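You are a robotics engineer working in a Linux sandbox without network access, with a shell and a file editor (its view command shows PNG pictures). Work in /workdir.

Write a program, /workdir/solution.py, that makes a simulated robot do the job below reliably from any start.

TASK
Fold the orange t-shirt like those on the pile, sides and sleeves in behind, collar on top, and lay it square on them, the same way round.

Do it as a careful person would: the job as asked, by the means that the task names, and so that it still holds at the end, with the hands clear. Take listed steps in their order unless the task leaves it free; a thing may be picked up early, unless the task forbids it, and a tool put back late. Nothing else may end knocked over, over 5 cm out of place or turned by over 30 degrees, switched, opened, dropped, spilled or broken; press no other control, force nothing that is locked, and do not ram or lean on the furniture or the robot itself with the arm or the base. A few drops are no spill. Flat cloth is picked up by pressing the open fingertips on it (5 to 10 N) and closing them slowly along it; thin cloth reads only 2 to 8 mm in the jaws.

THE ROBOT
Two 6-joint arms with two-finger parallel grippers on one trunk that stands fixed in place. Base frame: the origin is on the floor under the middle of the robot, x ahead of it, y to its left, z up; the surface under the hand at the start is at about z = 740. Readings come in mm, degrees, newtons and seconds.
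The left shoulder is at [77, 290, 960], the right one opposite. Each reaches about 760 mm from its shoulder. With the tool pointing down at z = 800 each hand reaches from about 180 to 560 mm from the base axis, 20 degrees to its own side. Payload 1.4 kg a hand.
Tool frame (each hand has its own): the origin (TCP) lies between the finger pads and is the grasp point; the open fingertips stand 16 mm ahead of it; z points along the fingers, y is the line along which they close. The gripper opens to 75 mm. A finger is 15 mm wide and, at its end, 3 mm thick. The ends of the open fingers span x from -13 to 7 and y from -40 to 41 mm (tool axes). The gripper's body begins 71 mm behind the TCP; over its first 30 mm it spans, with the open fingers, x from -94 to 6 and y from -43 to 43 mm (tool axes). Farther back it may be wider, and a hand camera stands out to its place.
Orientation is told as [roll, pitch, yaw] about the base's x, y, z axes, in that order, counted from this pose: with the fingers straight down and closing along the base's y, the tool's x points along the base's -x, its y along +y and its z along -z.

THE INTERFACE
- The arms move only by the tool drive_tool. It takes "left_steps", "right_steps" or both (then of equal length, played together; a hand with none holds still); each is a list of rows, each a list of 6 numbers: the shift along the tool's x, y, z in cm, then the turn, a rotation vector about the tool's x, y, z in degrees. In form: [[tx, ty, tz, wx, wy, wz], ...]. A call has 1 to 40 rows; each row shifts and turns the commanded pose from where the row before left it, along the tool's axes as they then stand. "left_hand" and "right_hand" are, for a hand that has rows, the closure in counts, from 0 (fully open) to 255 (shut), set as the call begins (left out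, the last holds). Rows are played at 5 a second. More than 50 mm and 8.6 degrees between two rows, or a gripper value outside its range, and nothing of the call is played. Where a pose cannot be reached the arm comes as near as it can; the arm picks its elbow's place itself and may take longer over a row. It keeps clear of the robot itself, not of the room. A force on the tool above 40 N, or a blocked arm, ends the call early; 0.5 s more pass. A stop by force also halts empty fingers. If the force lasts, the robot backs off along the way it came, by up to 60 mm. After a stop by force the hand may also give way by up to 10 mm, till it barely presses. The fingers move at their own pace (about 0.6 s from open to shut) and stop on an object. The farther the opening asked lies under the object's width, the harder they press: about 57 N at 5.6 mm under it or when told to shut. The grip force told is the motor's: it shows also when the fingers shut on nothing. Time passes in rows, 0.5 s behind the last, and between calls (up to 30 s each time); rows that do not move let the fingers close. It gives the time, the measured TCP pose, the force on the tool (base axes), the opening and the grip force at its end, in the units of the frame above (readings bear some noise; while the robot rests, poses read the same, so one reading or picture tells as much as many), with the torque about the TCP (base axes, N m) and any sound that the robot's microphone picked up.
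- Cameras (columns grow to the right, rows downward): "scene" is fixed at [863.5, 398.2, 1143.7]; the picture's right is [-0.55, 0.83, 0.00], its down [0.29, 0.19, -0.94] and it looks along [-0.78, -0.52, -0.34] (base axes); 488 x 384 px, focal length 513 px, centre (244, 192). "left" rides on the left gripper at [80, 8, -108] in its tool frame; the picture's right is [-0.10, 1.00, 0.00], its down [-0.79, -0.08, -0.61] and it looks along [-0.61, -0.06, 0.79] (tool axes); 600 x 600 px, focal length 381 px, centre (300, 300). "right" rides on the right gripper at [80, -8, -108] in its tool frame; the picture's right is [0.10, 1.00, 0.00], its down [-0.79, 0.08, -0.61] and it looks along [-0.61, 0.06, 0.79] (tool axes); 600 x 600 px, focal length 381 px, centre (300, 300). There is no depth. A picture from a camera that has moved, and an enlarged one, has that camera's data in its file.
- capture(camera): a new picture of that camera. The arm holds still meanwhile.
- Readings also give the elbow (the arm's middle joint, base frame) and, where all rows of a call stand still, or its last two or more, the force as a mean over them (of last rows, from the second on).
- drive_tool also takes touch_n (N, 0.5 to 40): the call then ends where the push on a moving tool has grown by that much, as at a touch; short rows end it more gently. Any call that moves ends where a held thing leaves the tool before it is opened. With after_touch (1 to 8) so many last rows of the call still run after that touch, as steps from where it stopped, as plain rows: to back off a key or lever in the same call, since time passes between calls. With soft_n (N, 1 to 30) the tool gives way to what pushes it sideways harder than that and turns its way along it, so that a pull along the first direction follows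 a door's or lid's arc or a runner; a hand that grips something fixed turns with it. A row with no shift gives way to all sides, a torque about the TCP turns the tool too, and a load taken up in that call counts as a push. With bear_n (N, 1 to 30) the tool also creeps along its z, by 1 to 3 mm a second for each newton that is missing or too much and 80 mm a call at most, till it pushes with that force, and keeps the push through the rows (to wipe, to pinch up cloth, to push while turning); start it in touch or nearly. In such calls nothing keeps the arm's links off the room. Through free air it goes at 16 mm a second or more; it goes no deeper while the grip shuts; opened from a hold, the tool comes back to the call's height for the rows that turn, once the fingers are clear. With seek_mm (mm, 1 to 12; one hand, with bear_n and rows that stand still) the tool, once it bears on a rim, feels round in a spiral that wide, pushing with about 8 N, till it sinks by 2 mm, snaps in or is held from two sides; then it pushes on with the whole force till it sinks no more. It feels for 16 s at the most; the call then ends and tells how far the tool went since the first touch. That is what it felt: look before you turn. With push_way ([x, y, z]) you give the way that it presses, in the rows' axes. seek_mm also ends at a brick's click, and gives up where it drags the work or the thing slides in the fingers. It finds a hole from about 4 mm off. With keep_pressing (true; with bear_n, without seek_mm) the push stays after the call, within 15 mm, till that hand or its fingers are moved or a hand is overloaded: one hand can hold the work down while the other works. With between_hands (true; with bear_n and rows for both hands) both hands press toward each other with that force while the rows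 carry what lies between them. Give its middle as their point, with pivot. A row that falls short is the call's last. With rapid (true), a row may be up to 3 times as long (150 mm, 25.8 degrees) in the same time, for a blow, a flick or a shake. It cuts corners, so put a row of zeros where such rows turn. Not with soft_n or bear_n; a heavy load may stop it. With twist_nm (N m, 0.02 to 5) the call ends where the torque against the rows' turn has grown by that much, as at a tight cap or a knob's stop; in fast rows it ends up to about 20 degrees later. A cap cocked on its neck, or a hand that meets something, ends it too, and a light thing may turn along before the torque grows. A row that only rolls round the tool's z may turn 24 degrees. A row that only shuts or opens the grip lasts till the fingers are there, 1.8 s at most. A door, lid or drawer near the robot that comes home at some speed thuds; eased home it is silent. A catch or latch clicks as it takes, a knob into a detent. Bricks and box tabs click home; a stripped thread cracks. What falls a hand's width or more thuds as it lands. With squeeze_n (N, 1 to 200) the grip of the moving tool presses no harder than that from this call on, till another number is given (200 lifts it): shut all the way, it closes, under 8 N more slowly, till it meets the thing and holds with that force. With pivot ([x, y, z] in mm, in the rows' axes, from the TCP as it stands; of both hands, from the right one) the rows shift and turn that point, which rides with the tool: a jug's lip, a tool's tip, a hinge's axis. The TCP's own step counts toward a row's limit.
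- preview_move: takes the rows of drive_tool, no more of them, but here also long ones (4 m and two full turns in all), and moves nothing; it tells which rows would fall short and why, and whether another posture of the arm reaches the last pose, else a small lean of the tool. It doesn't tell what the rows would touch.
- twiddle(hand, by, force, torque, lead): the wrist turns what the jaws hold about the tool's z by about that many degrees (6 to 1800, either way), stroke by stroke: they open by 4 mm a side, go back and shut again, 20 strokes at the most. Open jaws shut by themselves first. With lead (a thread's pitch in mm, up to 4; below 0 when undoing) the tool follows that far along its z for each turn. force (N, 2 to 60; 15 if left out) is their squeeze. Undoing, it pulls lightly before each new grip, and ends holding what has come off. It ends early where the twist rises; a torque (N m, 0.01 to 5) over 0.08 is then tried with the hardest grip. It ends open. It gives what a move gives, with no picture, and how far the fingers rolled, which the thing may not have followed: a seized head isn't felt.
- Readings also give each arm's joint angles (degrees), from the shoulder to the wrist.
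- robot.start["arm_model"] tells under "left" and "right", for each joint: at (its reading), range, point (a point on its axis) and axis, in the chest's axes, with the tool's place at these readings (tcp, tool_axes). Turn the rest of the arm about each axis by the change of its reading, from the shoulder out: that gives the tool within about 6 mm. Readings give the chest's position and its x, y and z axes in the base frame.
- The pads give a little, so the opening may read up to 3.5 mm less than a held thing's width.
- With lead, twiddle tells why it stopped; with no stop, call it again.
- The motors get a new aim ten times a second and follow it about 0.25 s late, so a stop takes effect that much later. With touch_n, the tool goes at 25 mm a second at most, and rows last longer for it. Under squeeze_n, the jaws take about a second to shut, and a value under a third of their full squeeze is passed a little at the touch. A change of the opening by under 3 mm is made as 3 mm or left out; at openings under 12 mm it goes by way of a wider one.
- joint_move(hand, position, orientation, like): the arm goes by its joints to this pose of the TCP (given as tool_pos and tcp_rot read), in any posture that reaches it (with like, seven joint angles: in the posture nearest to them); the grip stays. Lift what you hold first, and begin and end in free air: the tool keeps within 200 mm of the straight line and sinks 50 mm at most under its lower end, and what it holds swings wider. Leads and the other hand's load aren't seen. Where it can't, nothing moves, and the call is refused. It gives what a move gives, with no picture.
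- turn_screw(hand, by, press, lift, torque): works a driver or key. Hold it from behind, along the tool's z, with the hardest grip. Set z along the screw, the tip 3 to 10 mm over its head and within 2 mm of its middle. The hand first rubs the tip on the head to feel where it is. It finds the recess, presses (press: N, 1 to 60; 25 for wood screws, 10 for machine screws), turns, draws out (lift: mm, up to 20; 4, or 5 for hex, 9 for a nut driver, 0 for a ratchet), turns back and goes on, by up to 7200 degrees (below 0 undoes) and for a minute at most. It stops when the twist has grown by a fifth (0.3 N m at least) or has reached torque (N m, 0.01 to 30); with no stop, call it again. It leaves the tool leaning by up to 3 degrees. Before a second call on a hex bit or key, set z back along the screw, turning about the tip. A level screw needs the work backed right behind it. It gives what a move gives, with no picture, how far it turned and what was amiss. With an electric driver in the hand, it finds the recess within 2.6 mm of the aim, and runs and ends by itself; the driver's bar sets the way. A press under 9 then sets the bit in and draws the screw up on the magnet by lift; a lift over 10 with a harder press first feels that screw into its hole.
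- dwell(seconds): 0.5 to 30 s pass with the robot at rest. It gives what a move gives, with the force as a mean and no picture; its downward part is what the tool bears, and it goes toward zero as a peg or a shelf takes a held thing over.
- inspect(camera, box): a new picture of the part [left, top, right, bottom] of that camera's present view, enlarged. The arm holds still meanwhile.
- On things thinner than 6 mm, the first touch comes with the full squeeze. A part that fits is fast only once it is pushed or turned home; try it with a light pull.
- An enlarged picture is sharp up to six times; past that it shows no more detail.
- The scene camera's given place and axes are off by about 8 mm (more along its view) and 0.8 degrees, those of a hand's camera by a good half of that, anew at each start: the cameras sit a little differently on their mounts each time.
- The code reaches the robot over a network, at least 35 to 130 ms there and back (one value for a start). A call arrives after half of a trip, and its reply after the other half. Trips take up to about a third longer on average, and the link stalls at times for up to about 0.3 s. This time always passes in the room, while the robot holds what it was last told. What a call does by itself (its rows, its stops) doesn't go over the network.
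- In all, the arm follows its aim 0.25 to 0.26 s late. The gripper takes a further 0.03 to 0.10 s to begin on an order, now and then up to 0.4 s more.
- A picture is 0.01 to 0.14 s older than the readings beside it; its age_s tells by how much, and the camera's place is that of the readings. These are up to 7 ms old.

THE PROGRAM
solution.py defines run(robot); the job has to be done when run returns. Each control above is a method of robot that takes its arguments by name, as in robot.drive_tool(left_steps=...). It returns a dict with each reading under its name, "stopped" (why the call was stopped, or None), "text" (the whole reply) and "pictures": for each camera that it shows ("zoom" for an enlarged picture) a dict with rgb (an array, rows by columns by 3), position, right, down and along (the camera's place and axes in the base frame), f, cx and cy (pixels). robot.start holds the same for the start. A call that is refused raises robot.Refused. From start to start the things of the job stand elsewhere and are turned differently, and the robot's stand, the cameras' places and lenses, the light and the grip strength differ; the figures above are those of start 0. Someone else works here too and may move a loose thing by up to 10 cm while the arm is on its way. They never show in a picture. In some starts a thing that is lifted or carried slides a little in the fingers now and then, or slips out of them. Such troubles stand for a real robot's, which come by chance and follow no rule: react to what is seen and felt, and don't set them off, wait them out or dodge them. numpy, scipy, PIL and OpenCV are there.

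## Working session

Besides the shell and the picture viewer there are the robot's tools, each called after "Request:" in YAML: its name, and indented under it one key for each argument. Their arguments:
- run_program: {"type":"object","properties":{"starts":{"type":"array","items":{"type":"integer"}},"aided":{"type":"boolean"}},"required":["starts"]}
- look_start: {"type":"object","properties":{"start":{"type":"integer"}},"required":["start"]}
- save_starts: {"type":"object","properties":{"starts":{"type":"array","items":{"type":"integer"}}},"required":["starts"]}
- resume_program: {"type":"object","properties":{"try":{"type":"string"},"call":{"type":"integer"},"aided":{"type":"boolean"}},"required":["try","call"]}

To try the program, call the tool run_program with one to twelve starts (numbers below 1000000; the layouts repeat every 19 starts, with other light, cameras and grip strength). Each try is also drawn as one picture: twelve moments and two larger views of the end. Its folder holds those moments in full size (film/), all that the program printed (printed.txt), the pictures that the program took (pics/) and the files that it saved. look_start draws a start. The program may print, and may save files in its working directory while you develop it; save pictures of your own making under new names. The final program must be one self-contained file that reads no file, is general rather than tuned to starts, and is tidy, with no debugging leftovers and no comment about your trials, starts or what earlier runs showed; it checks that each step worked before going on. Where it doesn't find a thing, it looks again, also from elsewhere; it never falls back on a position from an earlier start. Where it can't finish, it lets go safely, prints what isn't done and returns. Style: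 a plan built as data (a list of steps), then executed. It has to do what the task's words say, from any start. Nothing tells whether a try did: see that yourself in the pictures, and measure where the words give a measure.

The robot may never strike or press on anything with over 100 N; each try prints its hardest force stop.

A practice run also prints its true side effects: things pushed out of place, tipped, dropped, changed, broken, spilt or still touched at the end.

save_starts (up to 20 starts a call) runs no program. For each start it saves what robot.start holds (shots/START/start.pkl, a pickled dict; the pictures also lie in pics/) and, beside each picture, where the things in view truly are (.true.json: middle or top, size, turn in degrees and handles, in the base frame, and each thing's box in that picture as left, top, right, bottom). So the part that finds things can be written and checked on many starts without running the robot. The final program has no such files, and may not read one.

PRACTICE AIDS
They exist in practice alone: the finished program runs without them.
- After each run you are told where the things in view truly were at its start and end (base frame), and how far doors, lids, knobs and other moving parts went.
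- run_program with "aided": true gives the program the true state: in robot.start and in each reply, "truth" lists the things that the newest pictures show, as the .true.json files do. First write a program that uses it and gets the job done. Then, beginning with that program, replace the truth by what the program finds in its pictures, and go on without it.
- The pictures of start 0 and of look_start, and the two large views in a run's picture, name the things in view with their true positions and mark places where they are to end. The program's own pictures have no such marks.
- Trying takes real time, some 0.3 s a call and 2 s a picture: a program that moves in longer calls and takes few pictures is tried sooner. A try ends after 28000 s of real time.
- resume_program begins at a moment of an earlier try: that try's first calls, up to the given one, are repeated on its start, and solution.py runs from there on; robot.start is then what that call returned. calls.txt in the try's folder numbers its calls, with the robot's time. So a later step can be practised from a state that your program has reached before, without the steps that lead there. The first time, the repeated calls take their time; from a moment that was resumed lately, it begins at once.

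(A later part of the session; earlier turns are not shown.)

View /workdir/pics/a.png

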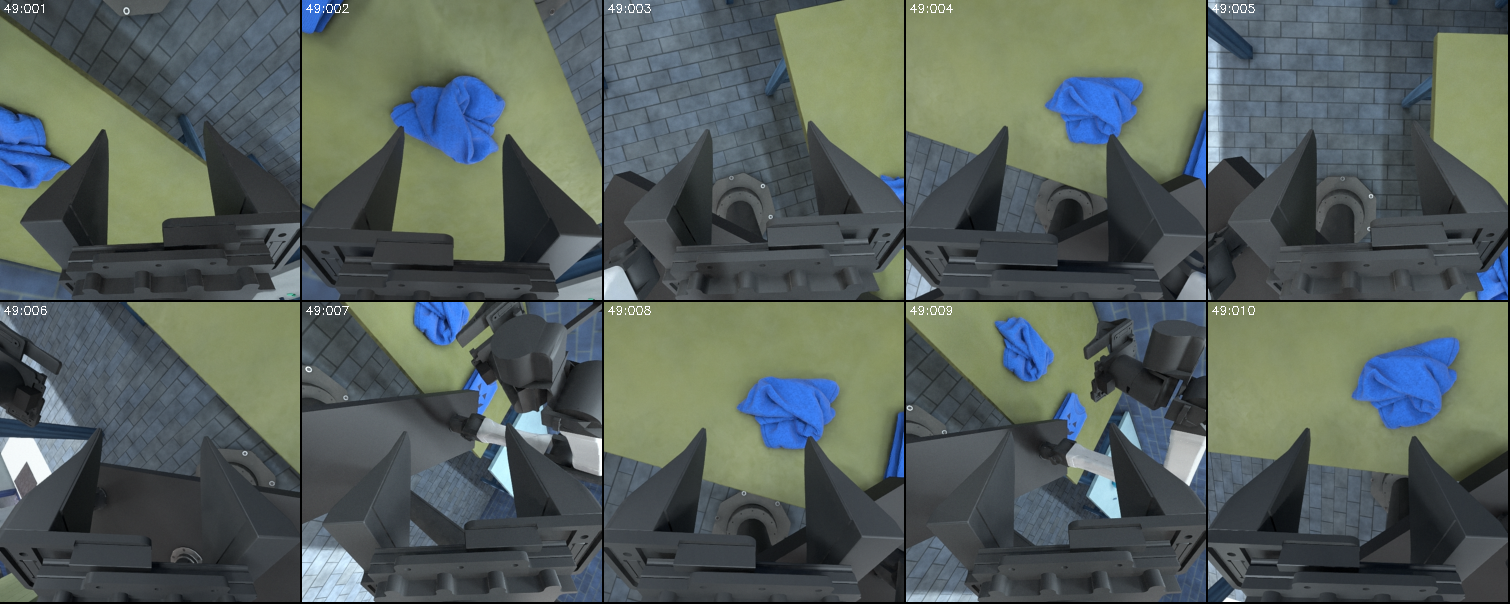

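```bash
cd /workdir; wc -l src/*.py; cat src/job.py
```

```text
  283 src/cal.py
  140 src/carry.py
  394 src/job.py
  179 src/kin.py
  104 src/look.py
   24 src/plan.py
  219 src/rig.py
  198 src/shirt.py
 1541 total
# ---------------------------------------------------------------- the folds, as ways for the hands

SHIRT_LENGTH, BODY_SIDE, SLEEVE_SIDE = 424.0, 158.0, 248.0
HELD_EDGE, HANGING_HEIGHT = 406.0, 465.0
HALF_INSET, HALF_OPENING = 37.0, 68.0


def moved(places, shift=0.0, stretch=0.0):
    apart = unit(places["left"] - places["right"])
    return {hand: place + shift + SIDE[hand] * apart * stretch / 2 for hand, place in places.items()}


def side_fold_way(places, inward, z, sizes=(1.0, 1.0)):
    """Lifts the fold line till the side hangs free, and brings it back so that the side goes under."""
    sizes = dict(zip(places, sizes))
    return [station(moved({hand: places[hand] + inward * shift * sizes[hand] for hand in HANDS}, 0, stretch),
                    {hand: z + height * sizes[hand] for hand in HANDS}, care) for shift, height, stretch, care in
            ((0, 0, 0, 3), (40, 100, 28, 0.3), (150, 188, 42, 0.1), (145, 170, 44, 0.1), (70, 92, 46, 0.3), (-4, 13, 46, 2))]


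def carried_fold_way(places, inward, new_places, new_inward, z):
    """The same fold, but the whole shirt is lifted by its line and laid out anew in another place."""
    stops = ((places, inward, 90, 365), (new_places, new_inward, 365, 365), (new_places, new_inward, 355, 325))
    hanging = [station(reachable(moved(spots, towards * shift, 46), z + height), z + height, 0.05)
               for spots, towards, shift, height in stops]
    return side_fold_way(places, inward, z)[:2] + hanging + side_fold_way(new_places, new_inward, z)[3:]


def spreading_way(frame, width, z):
    """Sets the lower end of the hanging shirt down and draws it out, so that the held edge ends at the frame's hem."""
    line = frame.angle + (90 if frame.up[0] > 0 else -90)
    return [station(reachable(abreast(frame.place([down, 0]), line, width), z + height), z + height, care) for down, height, care in
            ((-50, HANGING_HEIGHT, 0.1), (-45, 415, 0.1), (200, 205, 0.1), (340, 78, 0.3), (HELD_EDGE, 22, 1))]


def half_fold_way(places, z):
    """Lifts the strip by its middle till both halves hang."""
    return [station(places, z, 3), station(moved(places, 0, 6), z + 110, 1), station(moved(places, 0, 12), z + 265, 0.6)]


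def laying_way(width, pile):
    """Sets the hanging collar down at the pile's collar and lays the rest toward its other end."""
    stations = []
    for down, height, care in ((15, 258, 0.2), (0, 220, 0.2), (88, 140, 0.3), (166, 64, 0.5), (205, 26, 0.8)):
        places = abreast(pile.frame.place([down, pile.box[1].mean()]), pile.frame.angle + 90, width)
        stations.append(station({hand: within_reach(hand, place, pile.top + height, -pile.frame.up)
                                 for hand, place in places.items()}, pile.top + height, care))
    return stations


def reach_at(z):
    return np.interp(z, [762, 770, 790, 810, 850, 900, 1000, 1100, 1250], [664, 690, 700, 728, 760, 776, 776, 762, 705])


def within_reach(hand, place, z, back):
    """The place, drawn back along a direction as far as the hand's reach at that height asks for."""
    trail = place + np.outer(np.arange(0, 400, 2), back)
    return trail[np.maximum(distance(hand, trail), reach_at(z)).argmin()]


def reachable(places, z):
    """The places, moved till the hands reach them at that height and what hangs from them misses the trunk."""
    found = {}
    for hand, place in places.items():
        trail = within_reach(hand, place, z, -way(0)) + np.outer(np.arange(0, 400, 2), way(0))
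        found[hand] = trail[((trunk_distance(at_height(trail, 860.0)) > 50) & (distance(hand, trail) > 180)).argmax()]
    return found


def best_frames(angles, margins_of):
    """For each heading the cost and the frame in which a list of margins (mm) is met best; the cheapest first."""
    middles, found = grid(np.arange(260, 600, 10), np.arange(-350, 450, 10)), []
    for angle in angles:
        margins = margins_of(lambda *own: middles + Frame((0, 0), angle, MIDDLE).place(own), angle)
        cost = sum(np.exp(np.minimum(-margin / 14, 30)) for margin in margins)
        found.append((cost.min(), Frame(middles[cost.argmin()], angle, MIDDLE)))
    return sorted(found, key=lambda one: one[0])


def fold_hands(angle):
    """The hands that take a fold line's collar end and hem end, for a shirt with that heading."""
    return HANDS if way(angle)[1] > 0 else HANDS[::-1]


def first_side(angle):
    return 1 if way(angle)[1] > 0 else -1


def fold_places(frame, line, hands):
    """Where those hands take the ends of a fold line, and the direction from it to the shirt's middle."""
    return dict(zip(hands, frame.place(line))), -np.sign(line[0][1]) * frame.left


def find_work_place(table, pile):
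    """The frame in which the shirt is best folded: on the table, off the pile and with all folds in reach."""
    def margins_of(at, angle):
        (upper, lower), first = fold_hands(angle), first_side(angle)
        yield from (pinch_margin(upper, at(45, -76 * first), angle), pinch_margin(lower, at(400, -76 * first), angle),
                    pinch_margin(upper, at(20, 76 * first), angle), at(425, 76 * first)[:, 0] - 212,
                    table.inside(at(400, -76 * first)) - 25, pile.gap(at(212, 0)) - 190, 150 - np.abs(at(212, 0)[:, 1]), 50 - abs(angle))
        for side, hand in zip((1, -1), HANDS):
            yield from (pinch_margin(hand, at(220, 55 * side), angle + 90), table.inside(at(424, 90 * side)) + 22,
                        table.inside(at(20, 90 * side)) + 12, table.inside(at(424, BODY_SIDE * side)) + 70,
                        pile.gap(at(424, 130 * side)), pile.gap(at(424, 90 * side)) - 25, pile.gap(at(15, 90 * side)) - 25,
                        pile.gap(at(280, 130 * side)), pile.gap(at(150, 200 * side)))

    checked = []
    for cost, frame in best_frames(np.r_[-72:-10:8, 16:73:8], margins_of)[:5]:
        side, z = -first_side(frame.angle), pile.bottom
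        ways = (side_fold_way(*fold_places(frame, [[45, 76 * side], [400, 76 * side]], fold_hands(frame.angle)), z),
                half_fold_way({hand: frame.place([220, 55 * SIDE[hand]]) for hand in HANDS}, z))
        try:
            checked.append((cost + sum(Carry(stations, pile.floor).cost for stations in ways) / 3, frame))
        except Trouble:
            continue
    if not checked:
        raise Trouble("there is no place where both hands could fold the shirt")
    return min(checked, key=lambda one: one[0])[1]


def spreading_places(table, pile, width, toward, slant):
    """Frames in which to lay the shirt out, toward the robot or away, with its loose end slanting to a side (or 0)."""
    def margins_of(at, angle):
        for hand in HANDS:
            side = SIDE[hand] if toward else -SIDE[hand]
            first, last = at(-45, side * width / 2), at(HELD_EDGE, side * width / 2)
            yield from (reach_at(pile.bottom + 430) + 10 - distance(hand, first), distance(hand, first) - 170, first[:, 0] - 180,
                        reach_at(pile.bottom + 22) - distance(hand, last), distance(hand, last) - 200, last[:, 0] - 225,
                        pile.gap(last) - 35, pile.gap(at(212, 190 * side)), pile.gap(at(60, 190 * side)),
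                        pile.gap(at(212 + 90 * side, 0)) - 100, table.inside(last) + 10, table.inside(at(20, 90 * side)),
                        pinch_margin(hand, at(30, 130 * side)), 355 * way(angle)[1] * slant - 100 * abs(slant))

    return [frame for _, frame in best_frames(np.arange(-30, 31, 5) + (0 if toward else 180), margins_of)[:5]]


# ---------------------------------------------------------------- the job

class Job:
    def __init__(self, robot):
        self.rig = Rig(robot)
        self.table = self.pile = self.work_place = self.shirt = None
        self.folded, self.trailing, self.edges_held, self.laid = [], None, [], False

    @property
    def z(self):
        return self.rig.table_z

    # ---- looking

    def survey(self):
        """Looks the table over, calibrates the hands on it and finds the pile and the shirt."""
        rig, shots = self.rig, []
        if not rig.calibration.shots:
            shots += [rig.shot_of(hand, rig.robot.start["pictures"][hand]) for hand in HANDS]
        rig.travel(dict.fromkeys(HANDS, OVERLOOK), FULL_OPENING)
        shots += [rig.shoot(hand) for hand in HANDS]
        for centre in ((430, 280), (430, -280)):
            shots += look_at(rig, around(centre, 380))
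        rig.calibration.refine()
        self.table = Table(shots, self.z)
        view = TopView(shots, TABLE_CHART, self.z + 35)
        masks = patches_of(view, self.table)
        if not masks:
            raise Trouble("there is no cloth to be seen")
        guess = max((Cloth(view, mask) for mask in masks[:4]), key=lambda cloth: cloth.print_score).middle
        close = look_at(rig, around(guess, 190))
        self.pile = Pile(close, guess, self.table, self.z)
        self.table = Table(shots + close, self.z)
        self.work_place = find_work_place(self.table, self.pile)
        self.look(self.shirt_in(shots, TABLE_CHART).middle, 200)

    def shirt_in(self, shots, chart):
        view = TopView(shots, chart, self.z + 6 + 4 * len(self.folded), self.pile.corners(9))
        masks = patches_of(view, self.table)
        if not masks:
            raise Trouble("the shirt is not to be seen")
        return Cloth(view, masks[0], self.folded)

    def look(self, centre, radius):
        """Finds the shirt about that place, with more shots for as long as a part of its rim is out of sight."""
        shots, wanted, self.shirt = [], around(centre, radius), None
        for elsewhere in ((430, 300), (430, -300), (650, 0), None):
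            shots += look_at(self.rig, wanted)
            self.pile.follow(shots[-2:])
            try:
                rough = self.shirt_in(shots, TABLE_CHART)
            except Trouble:
                if elsewhere is None:
                    raise
                wanted = around(elsewhere, 380)
                continue
            self.shirt = self.shirt_in(shots, chart_around(rough.middle, 400))
            unseen = self.shirt.unseen_rim()
            unseen = unseen[(self.table.inside(unseen) > 12) & (self.pile.gap(unseen) > 45)]
            if len(unseen) < 3:
                return
            wanted = np.vstack([around(spot, 70)[::5] for spot in unseen[::len(unseen) // 6 + 1]])

    # ---- spreading the shirt out

    def in_the_open(self, places, margin):
        return (self.table.inside(places) > margin) & (self.pile.gap(places) > margin + 21)

    def band_is_flat(self):
        """Whether the middle band of the shirt, which will show in the end, lies flat with its front up."""
        shirt, sides = self.shirt, (-56, 0, 56)
        if shirt is None or shirt.frame is None:
            return False
        collar, hem = np.array([shirt.ends(side) for side in sides]).T
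        hem_shows = self.in_the_open(shirt.frame.place([[SHIRT_LENGTH, side] for side in sides]), 0)
        return bool(np.all(np.abs(collar - [1, 11, 1]) < 18) and np.all(np.abs(hem[hem_shows] - SHIRT_LENGTH - 4) < 24)
                    and np.all(np.abs(shirt.print_offset) < [25, 20]))

    def side_is_spread(self, side):
        return all(self.shirt.edge(side, down) > 120 for down in (80, 150, 250, 370)
                   if self.in_the_open(self.shirt.frame.place([down, 130 * side]), 0))

    def is_spread(self):
        return self.band_is_flat() and self.side_is_spread(1) and self.side_is_spread(-1)

    def corner_pairs(self, leading, line=None):
        """Places for the hands, the best first: the two corners that lead in a direction, or else the cloth's two ends.

        With a line, the left hand's place lies a good way along it from the right hand's.
        """
        points = self.shirt.inset(18)
        points = points[self.in_the_open(points, 14)]
        lines = points[:, None] - points
        merit = norm(lines) if leading is None else (points[:, None] + points) @ leading + 0.8 * np.abs(lines @ across(leading))
        fits = (np.outer(*(pinch_margin(hand, points) > -8 for hand in HANDS)) & (lines[..., 1] > -0.35 * norm(lines))
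                & (norm(lines) > 150 if line is None else (lines @ line > 220) & (merit > merit.max(initial=0) - 110)))
        for _ in range(6):
            if fits.any():
                pair = points[list(np.unravel_index(np.where(fits, merit + 0.05 * lines[..., 1], -np.inf).argmax(), fits.shape))]
                fits &= ~np.outer(*(norm(points - place) < 25 for place in pair))
                yield dict(zip(HANDS, pair))

    def holds(self):
        """Edges of the shirt with places for the hands, the best first: its sides (1 and -1) and its hem (0) take turns."""
        frame, first = self.shirt.frame, first_side(self.work_place.angle)
        if frame:
            easier = 1 if frame.left[1] > 0 else -1
            for edge in [edge for edge in (first * easier, -first * easier, 0) if edge not in self.edges_held[-2:]] + [0]:
                pairs = self.corner_pairs(edge * frame.left, first * frame.up) if edge else self.corner_pairs(-frame.up)
                yield from ((edge, places) for places in pairs)
        yield from ((None, places) for places in self.corner_pairs(self.trailing))

    def pull_taut(self, stop):
        """Moves the hands apart till the cloth pulls on them, and gives the width at which it just hangs straight."""
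        rig = self.rig
        widths = np.arange(stop[4], 640, 35)
        carry = Carry([np.r_[stop[:4], width, stop[5:]] for width in widths], self.pile.floor, 90, HANDS, rig.held(HANDS))
        for index, width in enumerate(widths):
            if index:
                carry.go_to(rig, index)
            pull = (rig.force("right") - rig.force("left"))[:2] @ way(stop[3]) / 2
            if pull > 2.6:
                break
        return width - min(45, 9 * max(pull - 1.5, 0))

    def spread(self):
        """Takes the shirt up by two corners, lets it hang and lays it out with its print on top."""
        rig, shirt, z, floor = self.rig, self.shirt, self.z, self.pile.floor
        above = np.array([430.0, self.work_place.place(MIDDLE)[1] / 2])
        self.folded = []
        for edge, places in self.holds():
            hanging = abreast(above, 90, norm(places["left"] - places["right"]) - 20)
            try:
                carry = Carry([station(places, z, 1), station(places, z + 150, 0.1), station(hanging, z + HANGING_HEIGHT, 0.5)], floor, 90)
                break
            except Trouble:
                continue
        else:
            return self.fetch()
        self.edges_held.append(edge)
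        self.trailing = None
        top_faces_away = (carry.stations[0, :2] - shirt.middle) @ across(way(carry.stations[0, 3])) > 0
        carry.pick_up(rig, 36)
        carry.go_to(rig, -1)
        width = self.pull_taut(carry.stations[-1])
        frames = spreading_places(self.table, self.pile, width, top_faces_away == shirt.front_up,
                                  first_side(self.work_place.angle) * (edge == 0))
        hanging = station(abreast(above, 90, width), z + HANGING_HEIGHT)
        carry = first_carry(([hanging] + spreading_way(frame, width, z) for frame in frames), floor, 90, HANDS, rig.held(HANDS))
        carry.lay_down(rig, 30)
        first, last = carry.stations[[1, -1], :2]
        self.trailing = unit(first - last)
        self.look(last + 200 * self.trailing, 320)

    # ---- folding

    def sides_are_folded(self, count):
        def is_right(side):
            if side not in self.folded:
                return self.side_is_spread(side)
            return all(abs(self.shirt.edge(side, down) - STRIP_SIDE) < 22 for down in range(60, 390, 40))

        return len(self.folded) == count and self.band_is_flat() and is_right(1) and is_right(-1)

    def fold_first_side(self):
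        """Folds a side, with its sleeve, in behind while it takes the shirt to the work place."""
        side, half = first_side(self.work_place.angle), self.pile.size[1] / 2
        if abs(wrap(self.shirt.frame.angle - self.work_place.angle)) > 105:
            return self.spread()
        self.tuck_under(side, [half - 9 + side * np.clip(self.shirt.print_offset[1], -8, 8), half - 13], self.work_place)

    def fold_second_side(self):
        side, width = -self.folded[0], self.pile.size[1]
        self.tuck_under(side, [width - less - np.mean([self.shirt.edge(-side, down) for down in downs])
                               for less, downs in ((15, (70, 110, 150)), (28, (290, 330, 370)))])

    def tuck_under(self, side, outs, new_frame=None):
        """Folds a side under, along a line that lies that far out at the collar and at the hem."""
        line = np.array([[self.shirt.ends(side * out)[end] + (22, -24)[end], side * out] for end, out in enumerate(outs)])
        hands = fold_hands(self.work_place.angle)
        here = fold_places(self.shirt.frame, line, hands)
        try:
            carry = Carry(carried_fold_way(*here, *fold_places(new_frame, line, hands), self.z) if new_frame
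                          else side_fold_way(*here, self.z, (1.03, 0.76)), self.pile.floor)
        except Trouble:
            return self.spread()
        carry.pick_up(self.rig, 44)
        self.trailing, self.edges_held = None, []
        carry.lay_down(self.rig, 20)
        self.folded = [side] if new_frame else [-side, side]
        self.look((new_frame or self.shirt.frame).place(MIDDLE), 290)

    def fold_and_lay(self):
        """Lifts the strip by its middle, so that the lower half goes behind, and lays it on the pile."""
        shirt, rig, pile = self.shirt, self.rig, self.pile
        down = shirt.ends(0)[0] - 11 + pile.size[0] + 8
        places = {hand: shirt.frame.place([down, SIDE[hand] * (shirt.edge(SIDE[hand], down) - HALF_INSET)]) for hand in HANDS}
        stations = half_fold_way(places, self.z)
        carry = Carry(stations + laying_way(stations[-1][4], pile), pile.floor)
        carry.pick_up(rig, HALF_OPENING)
        carry.go_to(rig, 2, 140)
        carry.go_to(rig, 3, 140)
        carry.lay_down(rig)
        self.laid = True
        self.final = look_at(rig, around(pile.middle, 190))

    # ---- after trouble

    def fetch(self):
        """Takes the shirt with one hand where both cannot get at it."""
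        points = self.shirt.inset(18)
        points = points[(self.table.inside(points) > 14) & (self.pile.gap(points) > 35)]
        if not len(points):
            raise Trouble("no part of the shirt lies free on the table")
        merits = {hand: np.minimum(pinch_margin(hand, points), 40) * 5 + norm(points - self.shirt.middle) for hand in HANDS}
        hand = max(HANDS, key=lambda one: merits[one].max())
        place = points[merits[hand].argmax()]
        Carry([station({hand: place}, self.z + height) for height in (0, 60)], self.pile.floor, 0, (hand,)).pick_up(self.rig, 40)
        self.draw_out(hand)

    def draw_out(self, hand):
        """Lays what one hand holds out in a line across the work place."""
        rig, middle = self.rig, self.work_place.place(MIDDLE)
        place, onward = pose_of(hand, rig.joints(hand))[0], way(62 * SIDE[hand])
        stops = [(place[:2], place[2] - self.z + 10), (place[:2], 380), (middle - 230 * onward, 500),
                 (middle - 230 * onward, 440), (middle, 220), (middle + 240 * onward, 30)]
        self.folded, self.trailing = [], None
        Carry([station(reachable({hand: spot}, self.z + height), self.z + height) for spot, height in stops],
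              self.pile.floor, 0, (hand,), rig.held((hand,))).lay_down(rig, 36)
        self.look(middle, 340)

    def let_go(self, hands):
        rig = self.rig
        rig.set_fingers(hands, 36)
        lifted = {hand: shifted(hand, rig.joints(hand), 50 * UP) for hand in hands}
        if all(slack(joints) > 0 for joints in lifted.values()):
            rig.follow({hand: joints[None] for hand, joints in lifted.items()})

    def recover(self):
        """Puts down whatever the hands still hold, and looks again."""
        rig = self.rig
        holding = [hand for hand in HANDS[::-1] if holds_cloth(rig, hand) and rig.tip(hand)[2] > self.z + 40][:1]
        self.let_go([hand for hand in HANDS if hand not in holding])
        if holding:
            rig.travel({OTHER[holding[0]]: PARKED})
            self.draw_out(holding[0])
        elif self.work_place:
            self.look(self.work_place.place(MIDDLE), 340)


    def attempt(self, action):
        """Does a step; after trouble it gets the hands free again."""
        for next_action in (action, Job.recover, Job.recover):
            try:
                return next_action(self)
            except Trouble as trouble:
                print("Trouble:", trouble)
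        self.shirt = None
```

```bash
cd /workdir; cat src/carry.py src/plan.py
```

```text
# ---------------------------------------------------------------- handling cloth

STIFFNESS = np.array([100.0, 100.0, 135.0, 50.0, 35.0, 35.0])      # of the joints, N m a radian
PINCH_FORCE, LEAST_CLOTH = 6.5, 0.7
PARKED = np.array([-70.0, -22.0, 100.0, 78.0, 90.0, 0.0])


def shifted(hand, joints, shift):
    place, axes = pose_of(hand, joints)
    return joints_for(hand, place + shift, axes)


def pressed(hand, joints, force):
    """The joint angles to ask for, so that the soft arm presses down with that force at this pose."""
    rise = (pose_of(hand, joints + np.eye(6) * 0.1)[0] - pose_of(hand, joints)[0])[:, 2] / math.radians(0.1) / 1000
    return joints - np.degrees(rise * force / STIFFNESS)


def miss_of(rig, hand):
    """What the hand lacks of the place that it was sent to."""
    return np.clip(pose_of(hand, rig.joints(hand))[0] - rig.tip(hand), -15, 15)


def holds_cloth(rig, hand):
    return LEAST_CLOTH < rig.width(hand) < 17.0


def check_hold(rig, hands):
    for hand in hands:
        if not holds_cloth(rig, hand):
            raise Trouble(f"the {hand} hand holds no cloth")


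def pinch(rig, goals):
    """Presses the open fingertips on the cloth and shuts them."""
    rig.follow({hand: shifted(hand, joints, 24 * UP)[None] for hand, joints in goals.items()})
    skid = {hand: 9.0 * pose_of(hand, joints)[1][:, 2] * [1, 1, 0] for hand, joints in goals.items()}
    aims = {hand: shifted(hand, joints, miss_of(rig, hand) * [1, 1, 0.6] - skid[hand]) for hand, joints in goals.items()}
    rig.play({hand: np.array([shifted(hand, joints, 16 * UP), shifted(hand, joints, 5 * UP),
                              pressed(hand, joints, PINCH_FORCE / 2), pressed(hand, joints, PINCH_FORCE)])
              for hand, joints in aims.items()})
    rig.set_fingers(goals, 0.0)
    rig.play({hand: np.array([aims[hand], shifted(hand, joints, 10 * UP)]) for hand, joints in goals.items()})
    check_hold(rig, goals)


def pinch_margin(hand, places, yaw=None):
    """Roughly how far the places lie within the hand's reach for a pinch with about that yaw."""
    twist = 0.0 if yaw is None else np.abs(wrap(yaw - outward(hand, places), 180)) - 15
    reach = np.interp(twist, [0, 30, 45, 60, 75, 90], [665, 648, 622, 592, 548, 518])
    from_trunk = trunk_distance(at_height(places, 860.0)) - 105
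    return np.minimum(reach - distance(hand, places), np.minimum(from_trunk, distance(hand, places) - 200))


def station(places, heights, care=0.0):
    """A stop on the hands' way, as their middle, the line between them and how much their yaw matters there."""
    heights = heights if isinstance(heights, dict) else dict.fromkeys(places, heights)
    ends = [at_height(places[hand], heights[hand]) for hand in HANDS if hand in places]
    line = ends[0] - ends[-1]
    return np.r_[np.mean(ends, 0), heading(line), norm(line[:2]), line[2], care]


def abreast(middle, angle, width):
    return {hand: middle + SIDE[hand] * way(angle) * width / 2 for hand in HANDS}


class Carry:
    """The way of one or both hands through stations; without twist the fingers close across the line between them.

    It begins with a pinch at the first station, unless the hands hold on already at the joint angles `held`.
    """

    def __init__(self, stations, floor, twist=0.0, hands=HANDS, held=None):
        self.stations = stations = np.array(stations)
        stations[:, 3] = np.unwrap(stations[:, 3], period=360)
        legs = np.abs(np.diff(stations, axis=0))
        self.marks = np.r_[0, np.cumsum(np.ceil((norm(legs[:, :3]) + legs[:, 4] / 2) / 90 + legs[:, 3] / 40 + 1e-6))].astype(int)
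        way_points = np.column_stack([np.interp(np.arange(self.marks[-1] + 1), self.marks, column) for column in stations.T])
        half = at_height(way(way_points[:, 3]) * way_points[:, 4:5], way_points[:, 5]) / 2
        paths = {hand: np.c_[way_points[:, :3] + SIDE[hand] * half, way_points[:, [3, 6]] + [twist, 0]] for hand in hands}
        plans, trouble = [], None
        for lead_in, pinches in [({hand: paths[hand][:1] for hand in hands}, [])] if held else self.approaches(paths):
            try:
                tracks, cost = plan_tracks({hand: np.vstack([lead_in[hand], path[1:], path[-1] + [0, 0, 55, 0, 0]])
                                            for hand, path in paths.items()}, floor, held)
            except Trouble as refusal:
                trouble = refusal
                continue
            plans.append((cost, tracks, pinches))
            if stations[0, 4] > 240:
                break
        if not plans:
            raise trouble
        self.cost, self.tracks, self.pinches = min(plans, key=lambda plan: plan[0])
        self.marks += self.pinches[-1][0] if self.pinches else 0
        self.at = self.marks[0] if self.pinches else -1

    @staticmethod
    def approaches(paths):
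        """Waypoints up to the first station, and who pinches at which: together, or in turn."""
        hover = np.array([0, 0, 55, 0, 0])
        yield {hand: [path[0] + hover, path[0]] for hand, path in paths.items()}, [(1, tuple(paths))]
        for first in paths if len(paths) == 2 else ():
            second, loose = OTHER[first], np.array([1, 1, 1, 1, 0.05])
            here, there = paths[first][0], paths[second][0]
            waiting = [there * loose + [0, SIDE[second] * aside, height, 0, 0] for aside, height in ((150, 150), (150, 150), (50, 90))]
            yield ({first: [here + hover, here] + [here * loose + [0, 0, 10, 0, 0]] * 3,
                    second: waiting + [there + hover, there]}, [(1, (first,)), (4, (second,))])

    def pick_up(self, rig, opening):
        rig.travel({hand: self.tracks[hand][0] if hand in self.tracks else PARKED for hand in HANDS}, opening)
        done = 0
        for index, hands in self.pinches:
            if index > done + 1:
                rig.follow({hand: track[np.r_[done + 1:index, index - (hand in hands)]] for hand, track in self.tracks.items()})
            pinch(rig, {hand: self.tracks[hand][index] for hand in hands})
            done = index

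    def go_to(self, rig, stop, speed=TRAVEL_SPEED):
        rig.follow({hand: track[self.at + 1:self.marks[stop] + 1] for hand, track in self.tracks.items()}, speed)
        self.at = self.marks[stop]
        check_hold(rig, self.tracks)

    def lay_down(self, rig, opening=24.0):
        self.go_to(rig, -1)
        rig.set_fingers(self.tracks, opening)
        rig.follow({hand: track[-1:] for hand, track in self.tracks.items()})


def first_carry(options, *arguments):
    """The first of several lists of stations that the arms can follow."""
    trouble = Trouble("there is no way to take hold of the shirt")
    for stations in options:
        try:
            return Carry(stations, *arguments)
        except Trouble as refusal:
            trouble = refusal
    raise trouble



# ---------------------------------------------------------------- the plan

Step = collections.namedtuple("Step", "aim action is_done tries")

PLAN = [
    Step("find the pile and the shirt", Job.survey, lambda job: job.shirt is not None, 4),
    Step("spread the shirt out, print up", Job.spread, Job.is_spread, 30),
    Step("fold one side and its sleeve in behind", Job.fold_first_side, lambda job: job.sides_are_folded(1), 12),
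    Step("fold the other side and its sleeve in behind", Job.fold_second_side, lambda job: job.sides_are_folded(2), 9),
    Step("fold it in half and lay it square on the pile", Job.fold_and_lay, lambda job: job.laid, 5),
]


def run(robot):
    """Always goes on from the last step whose result is there to be seen."""
    job, tries = Job(robot), collections.Counter()
    while True:
        left = list(itertools.takewhile(lambda step: not step.is_done(job), PLAN[::-1]))[::-1]
        if not left or any(tries[step] >= step.tries for step in left):
            break
        tries[left[0]] += 1
        job.attempt(left[0].action)
    print("Not done: " + "; ".join(step.aim for step in left) if left else "The shirt lies folded on the pile.")
```

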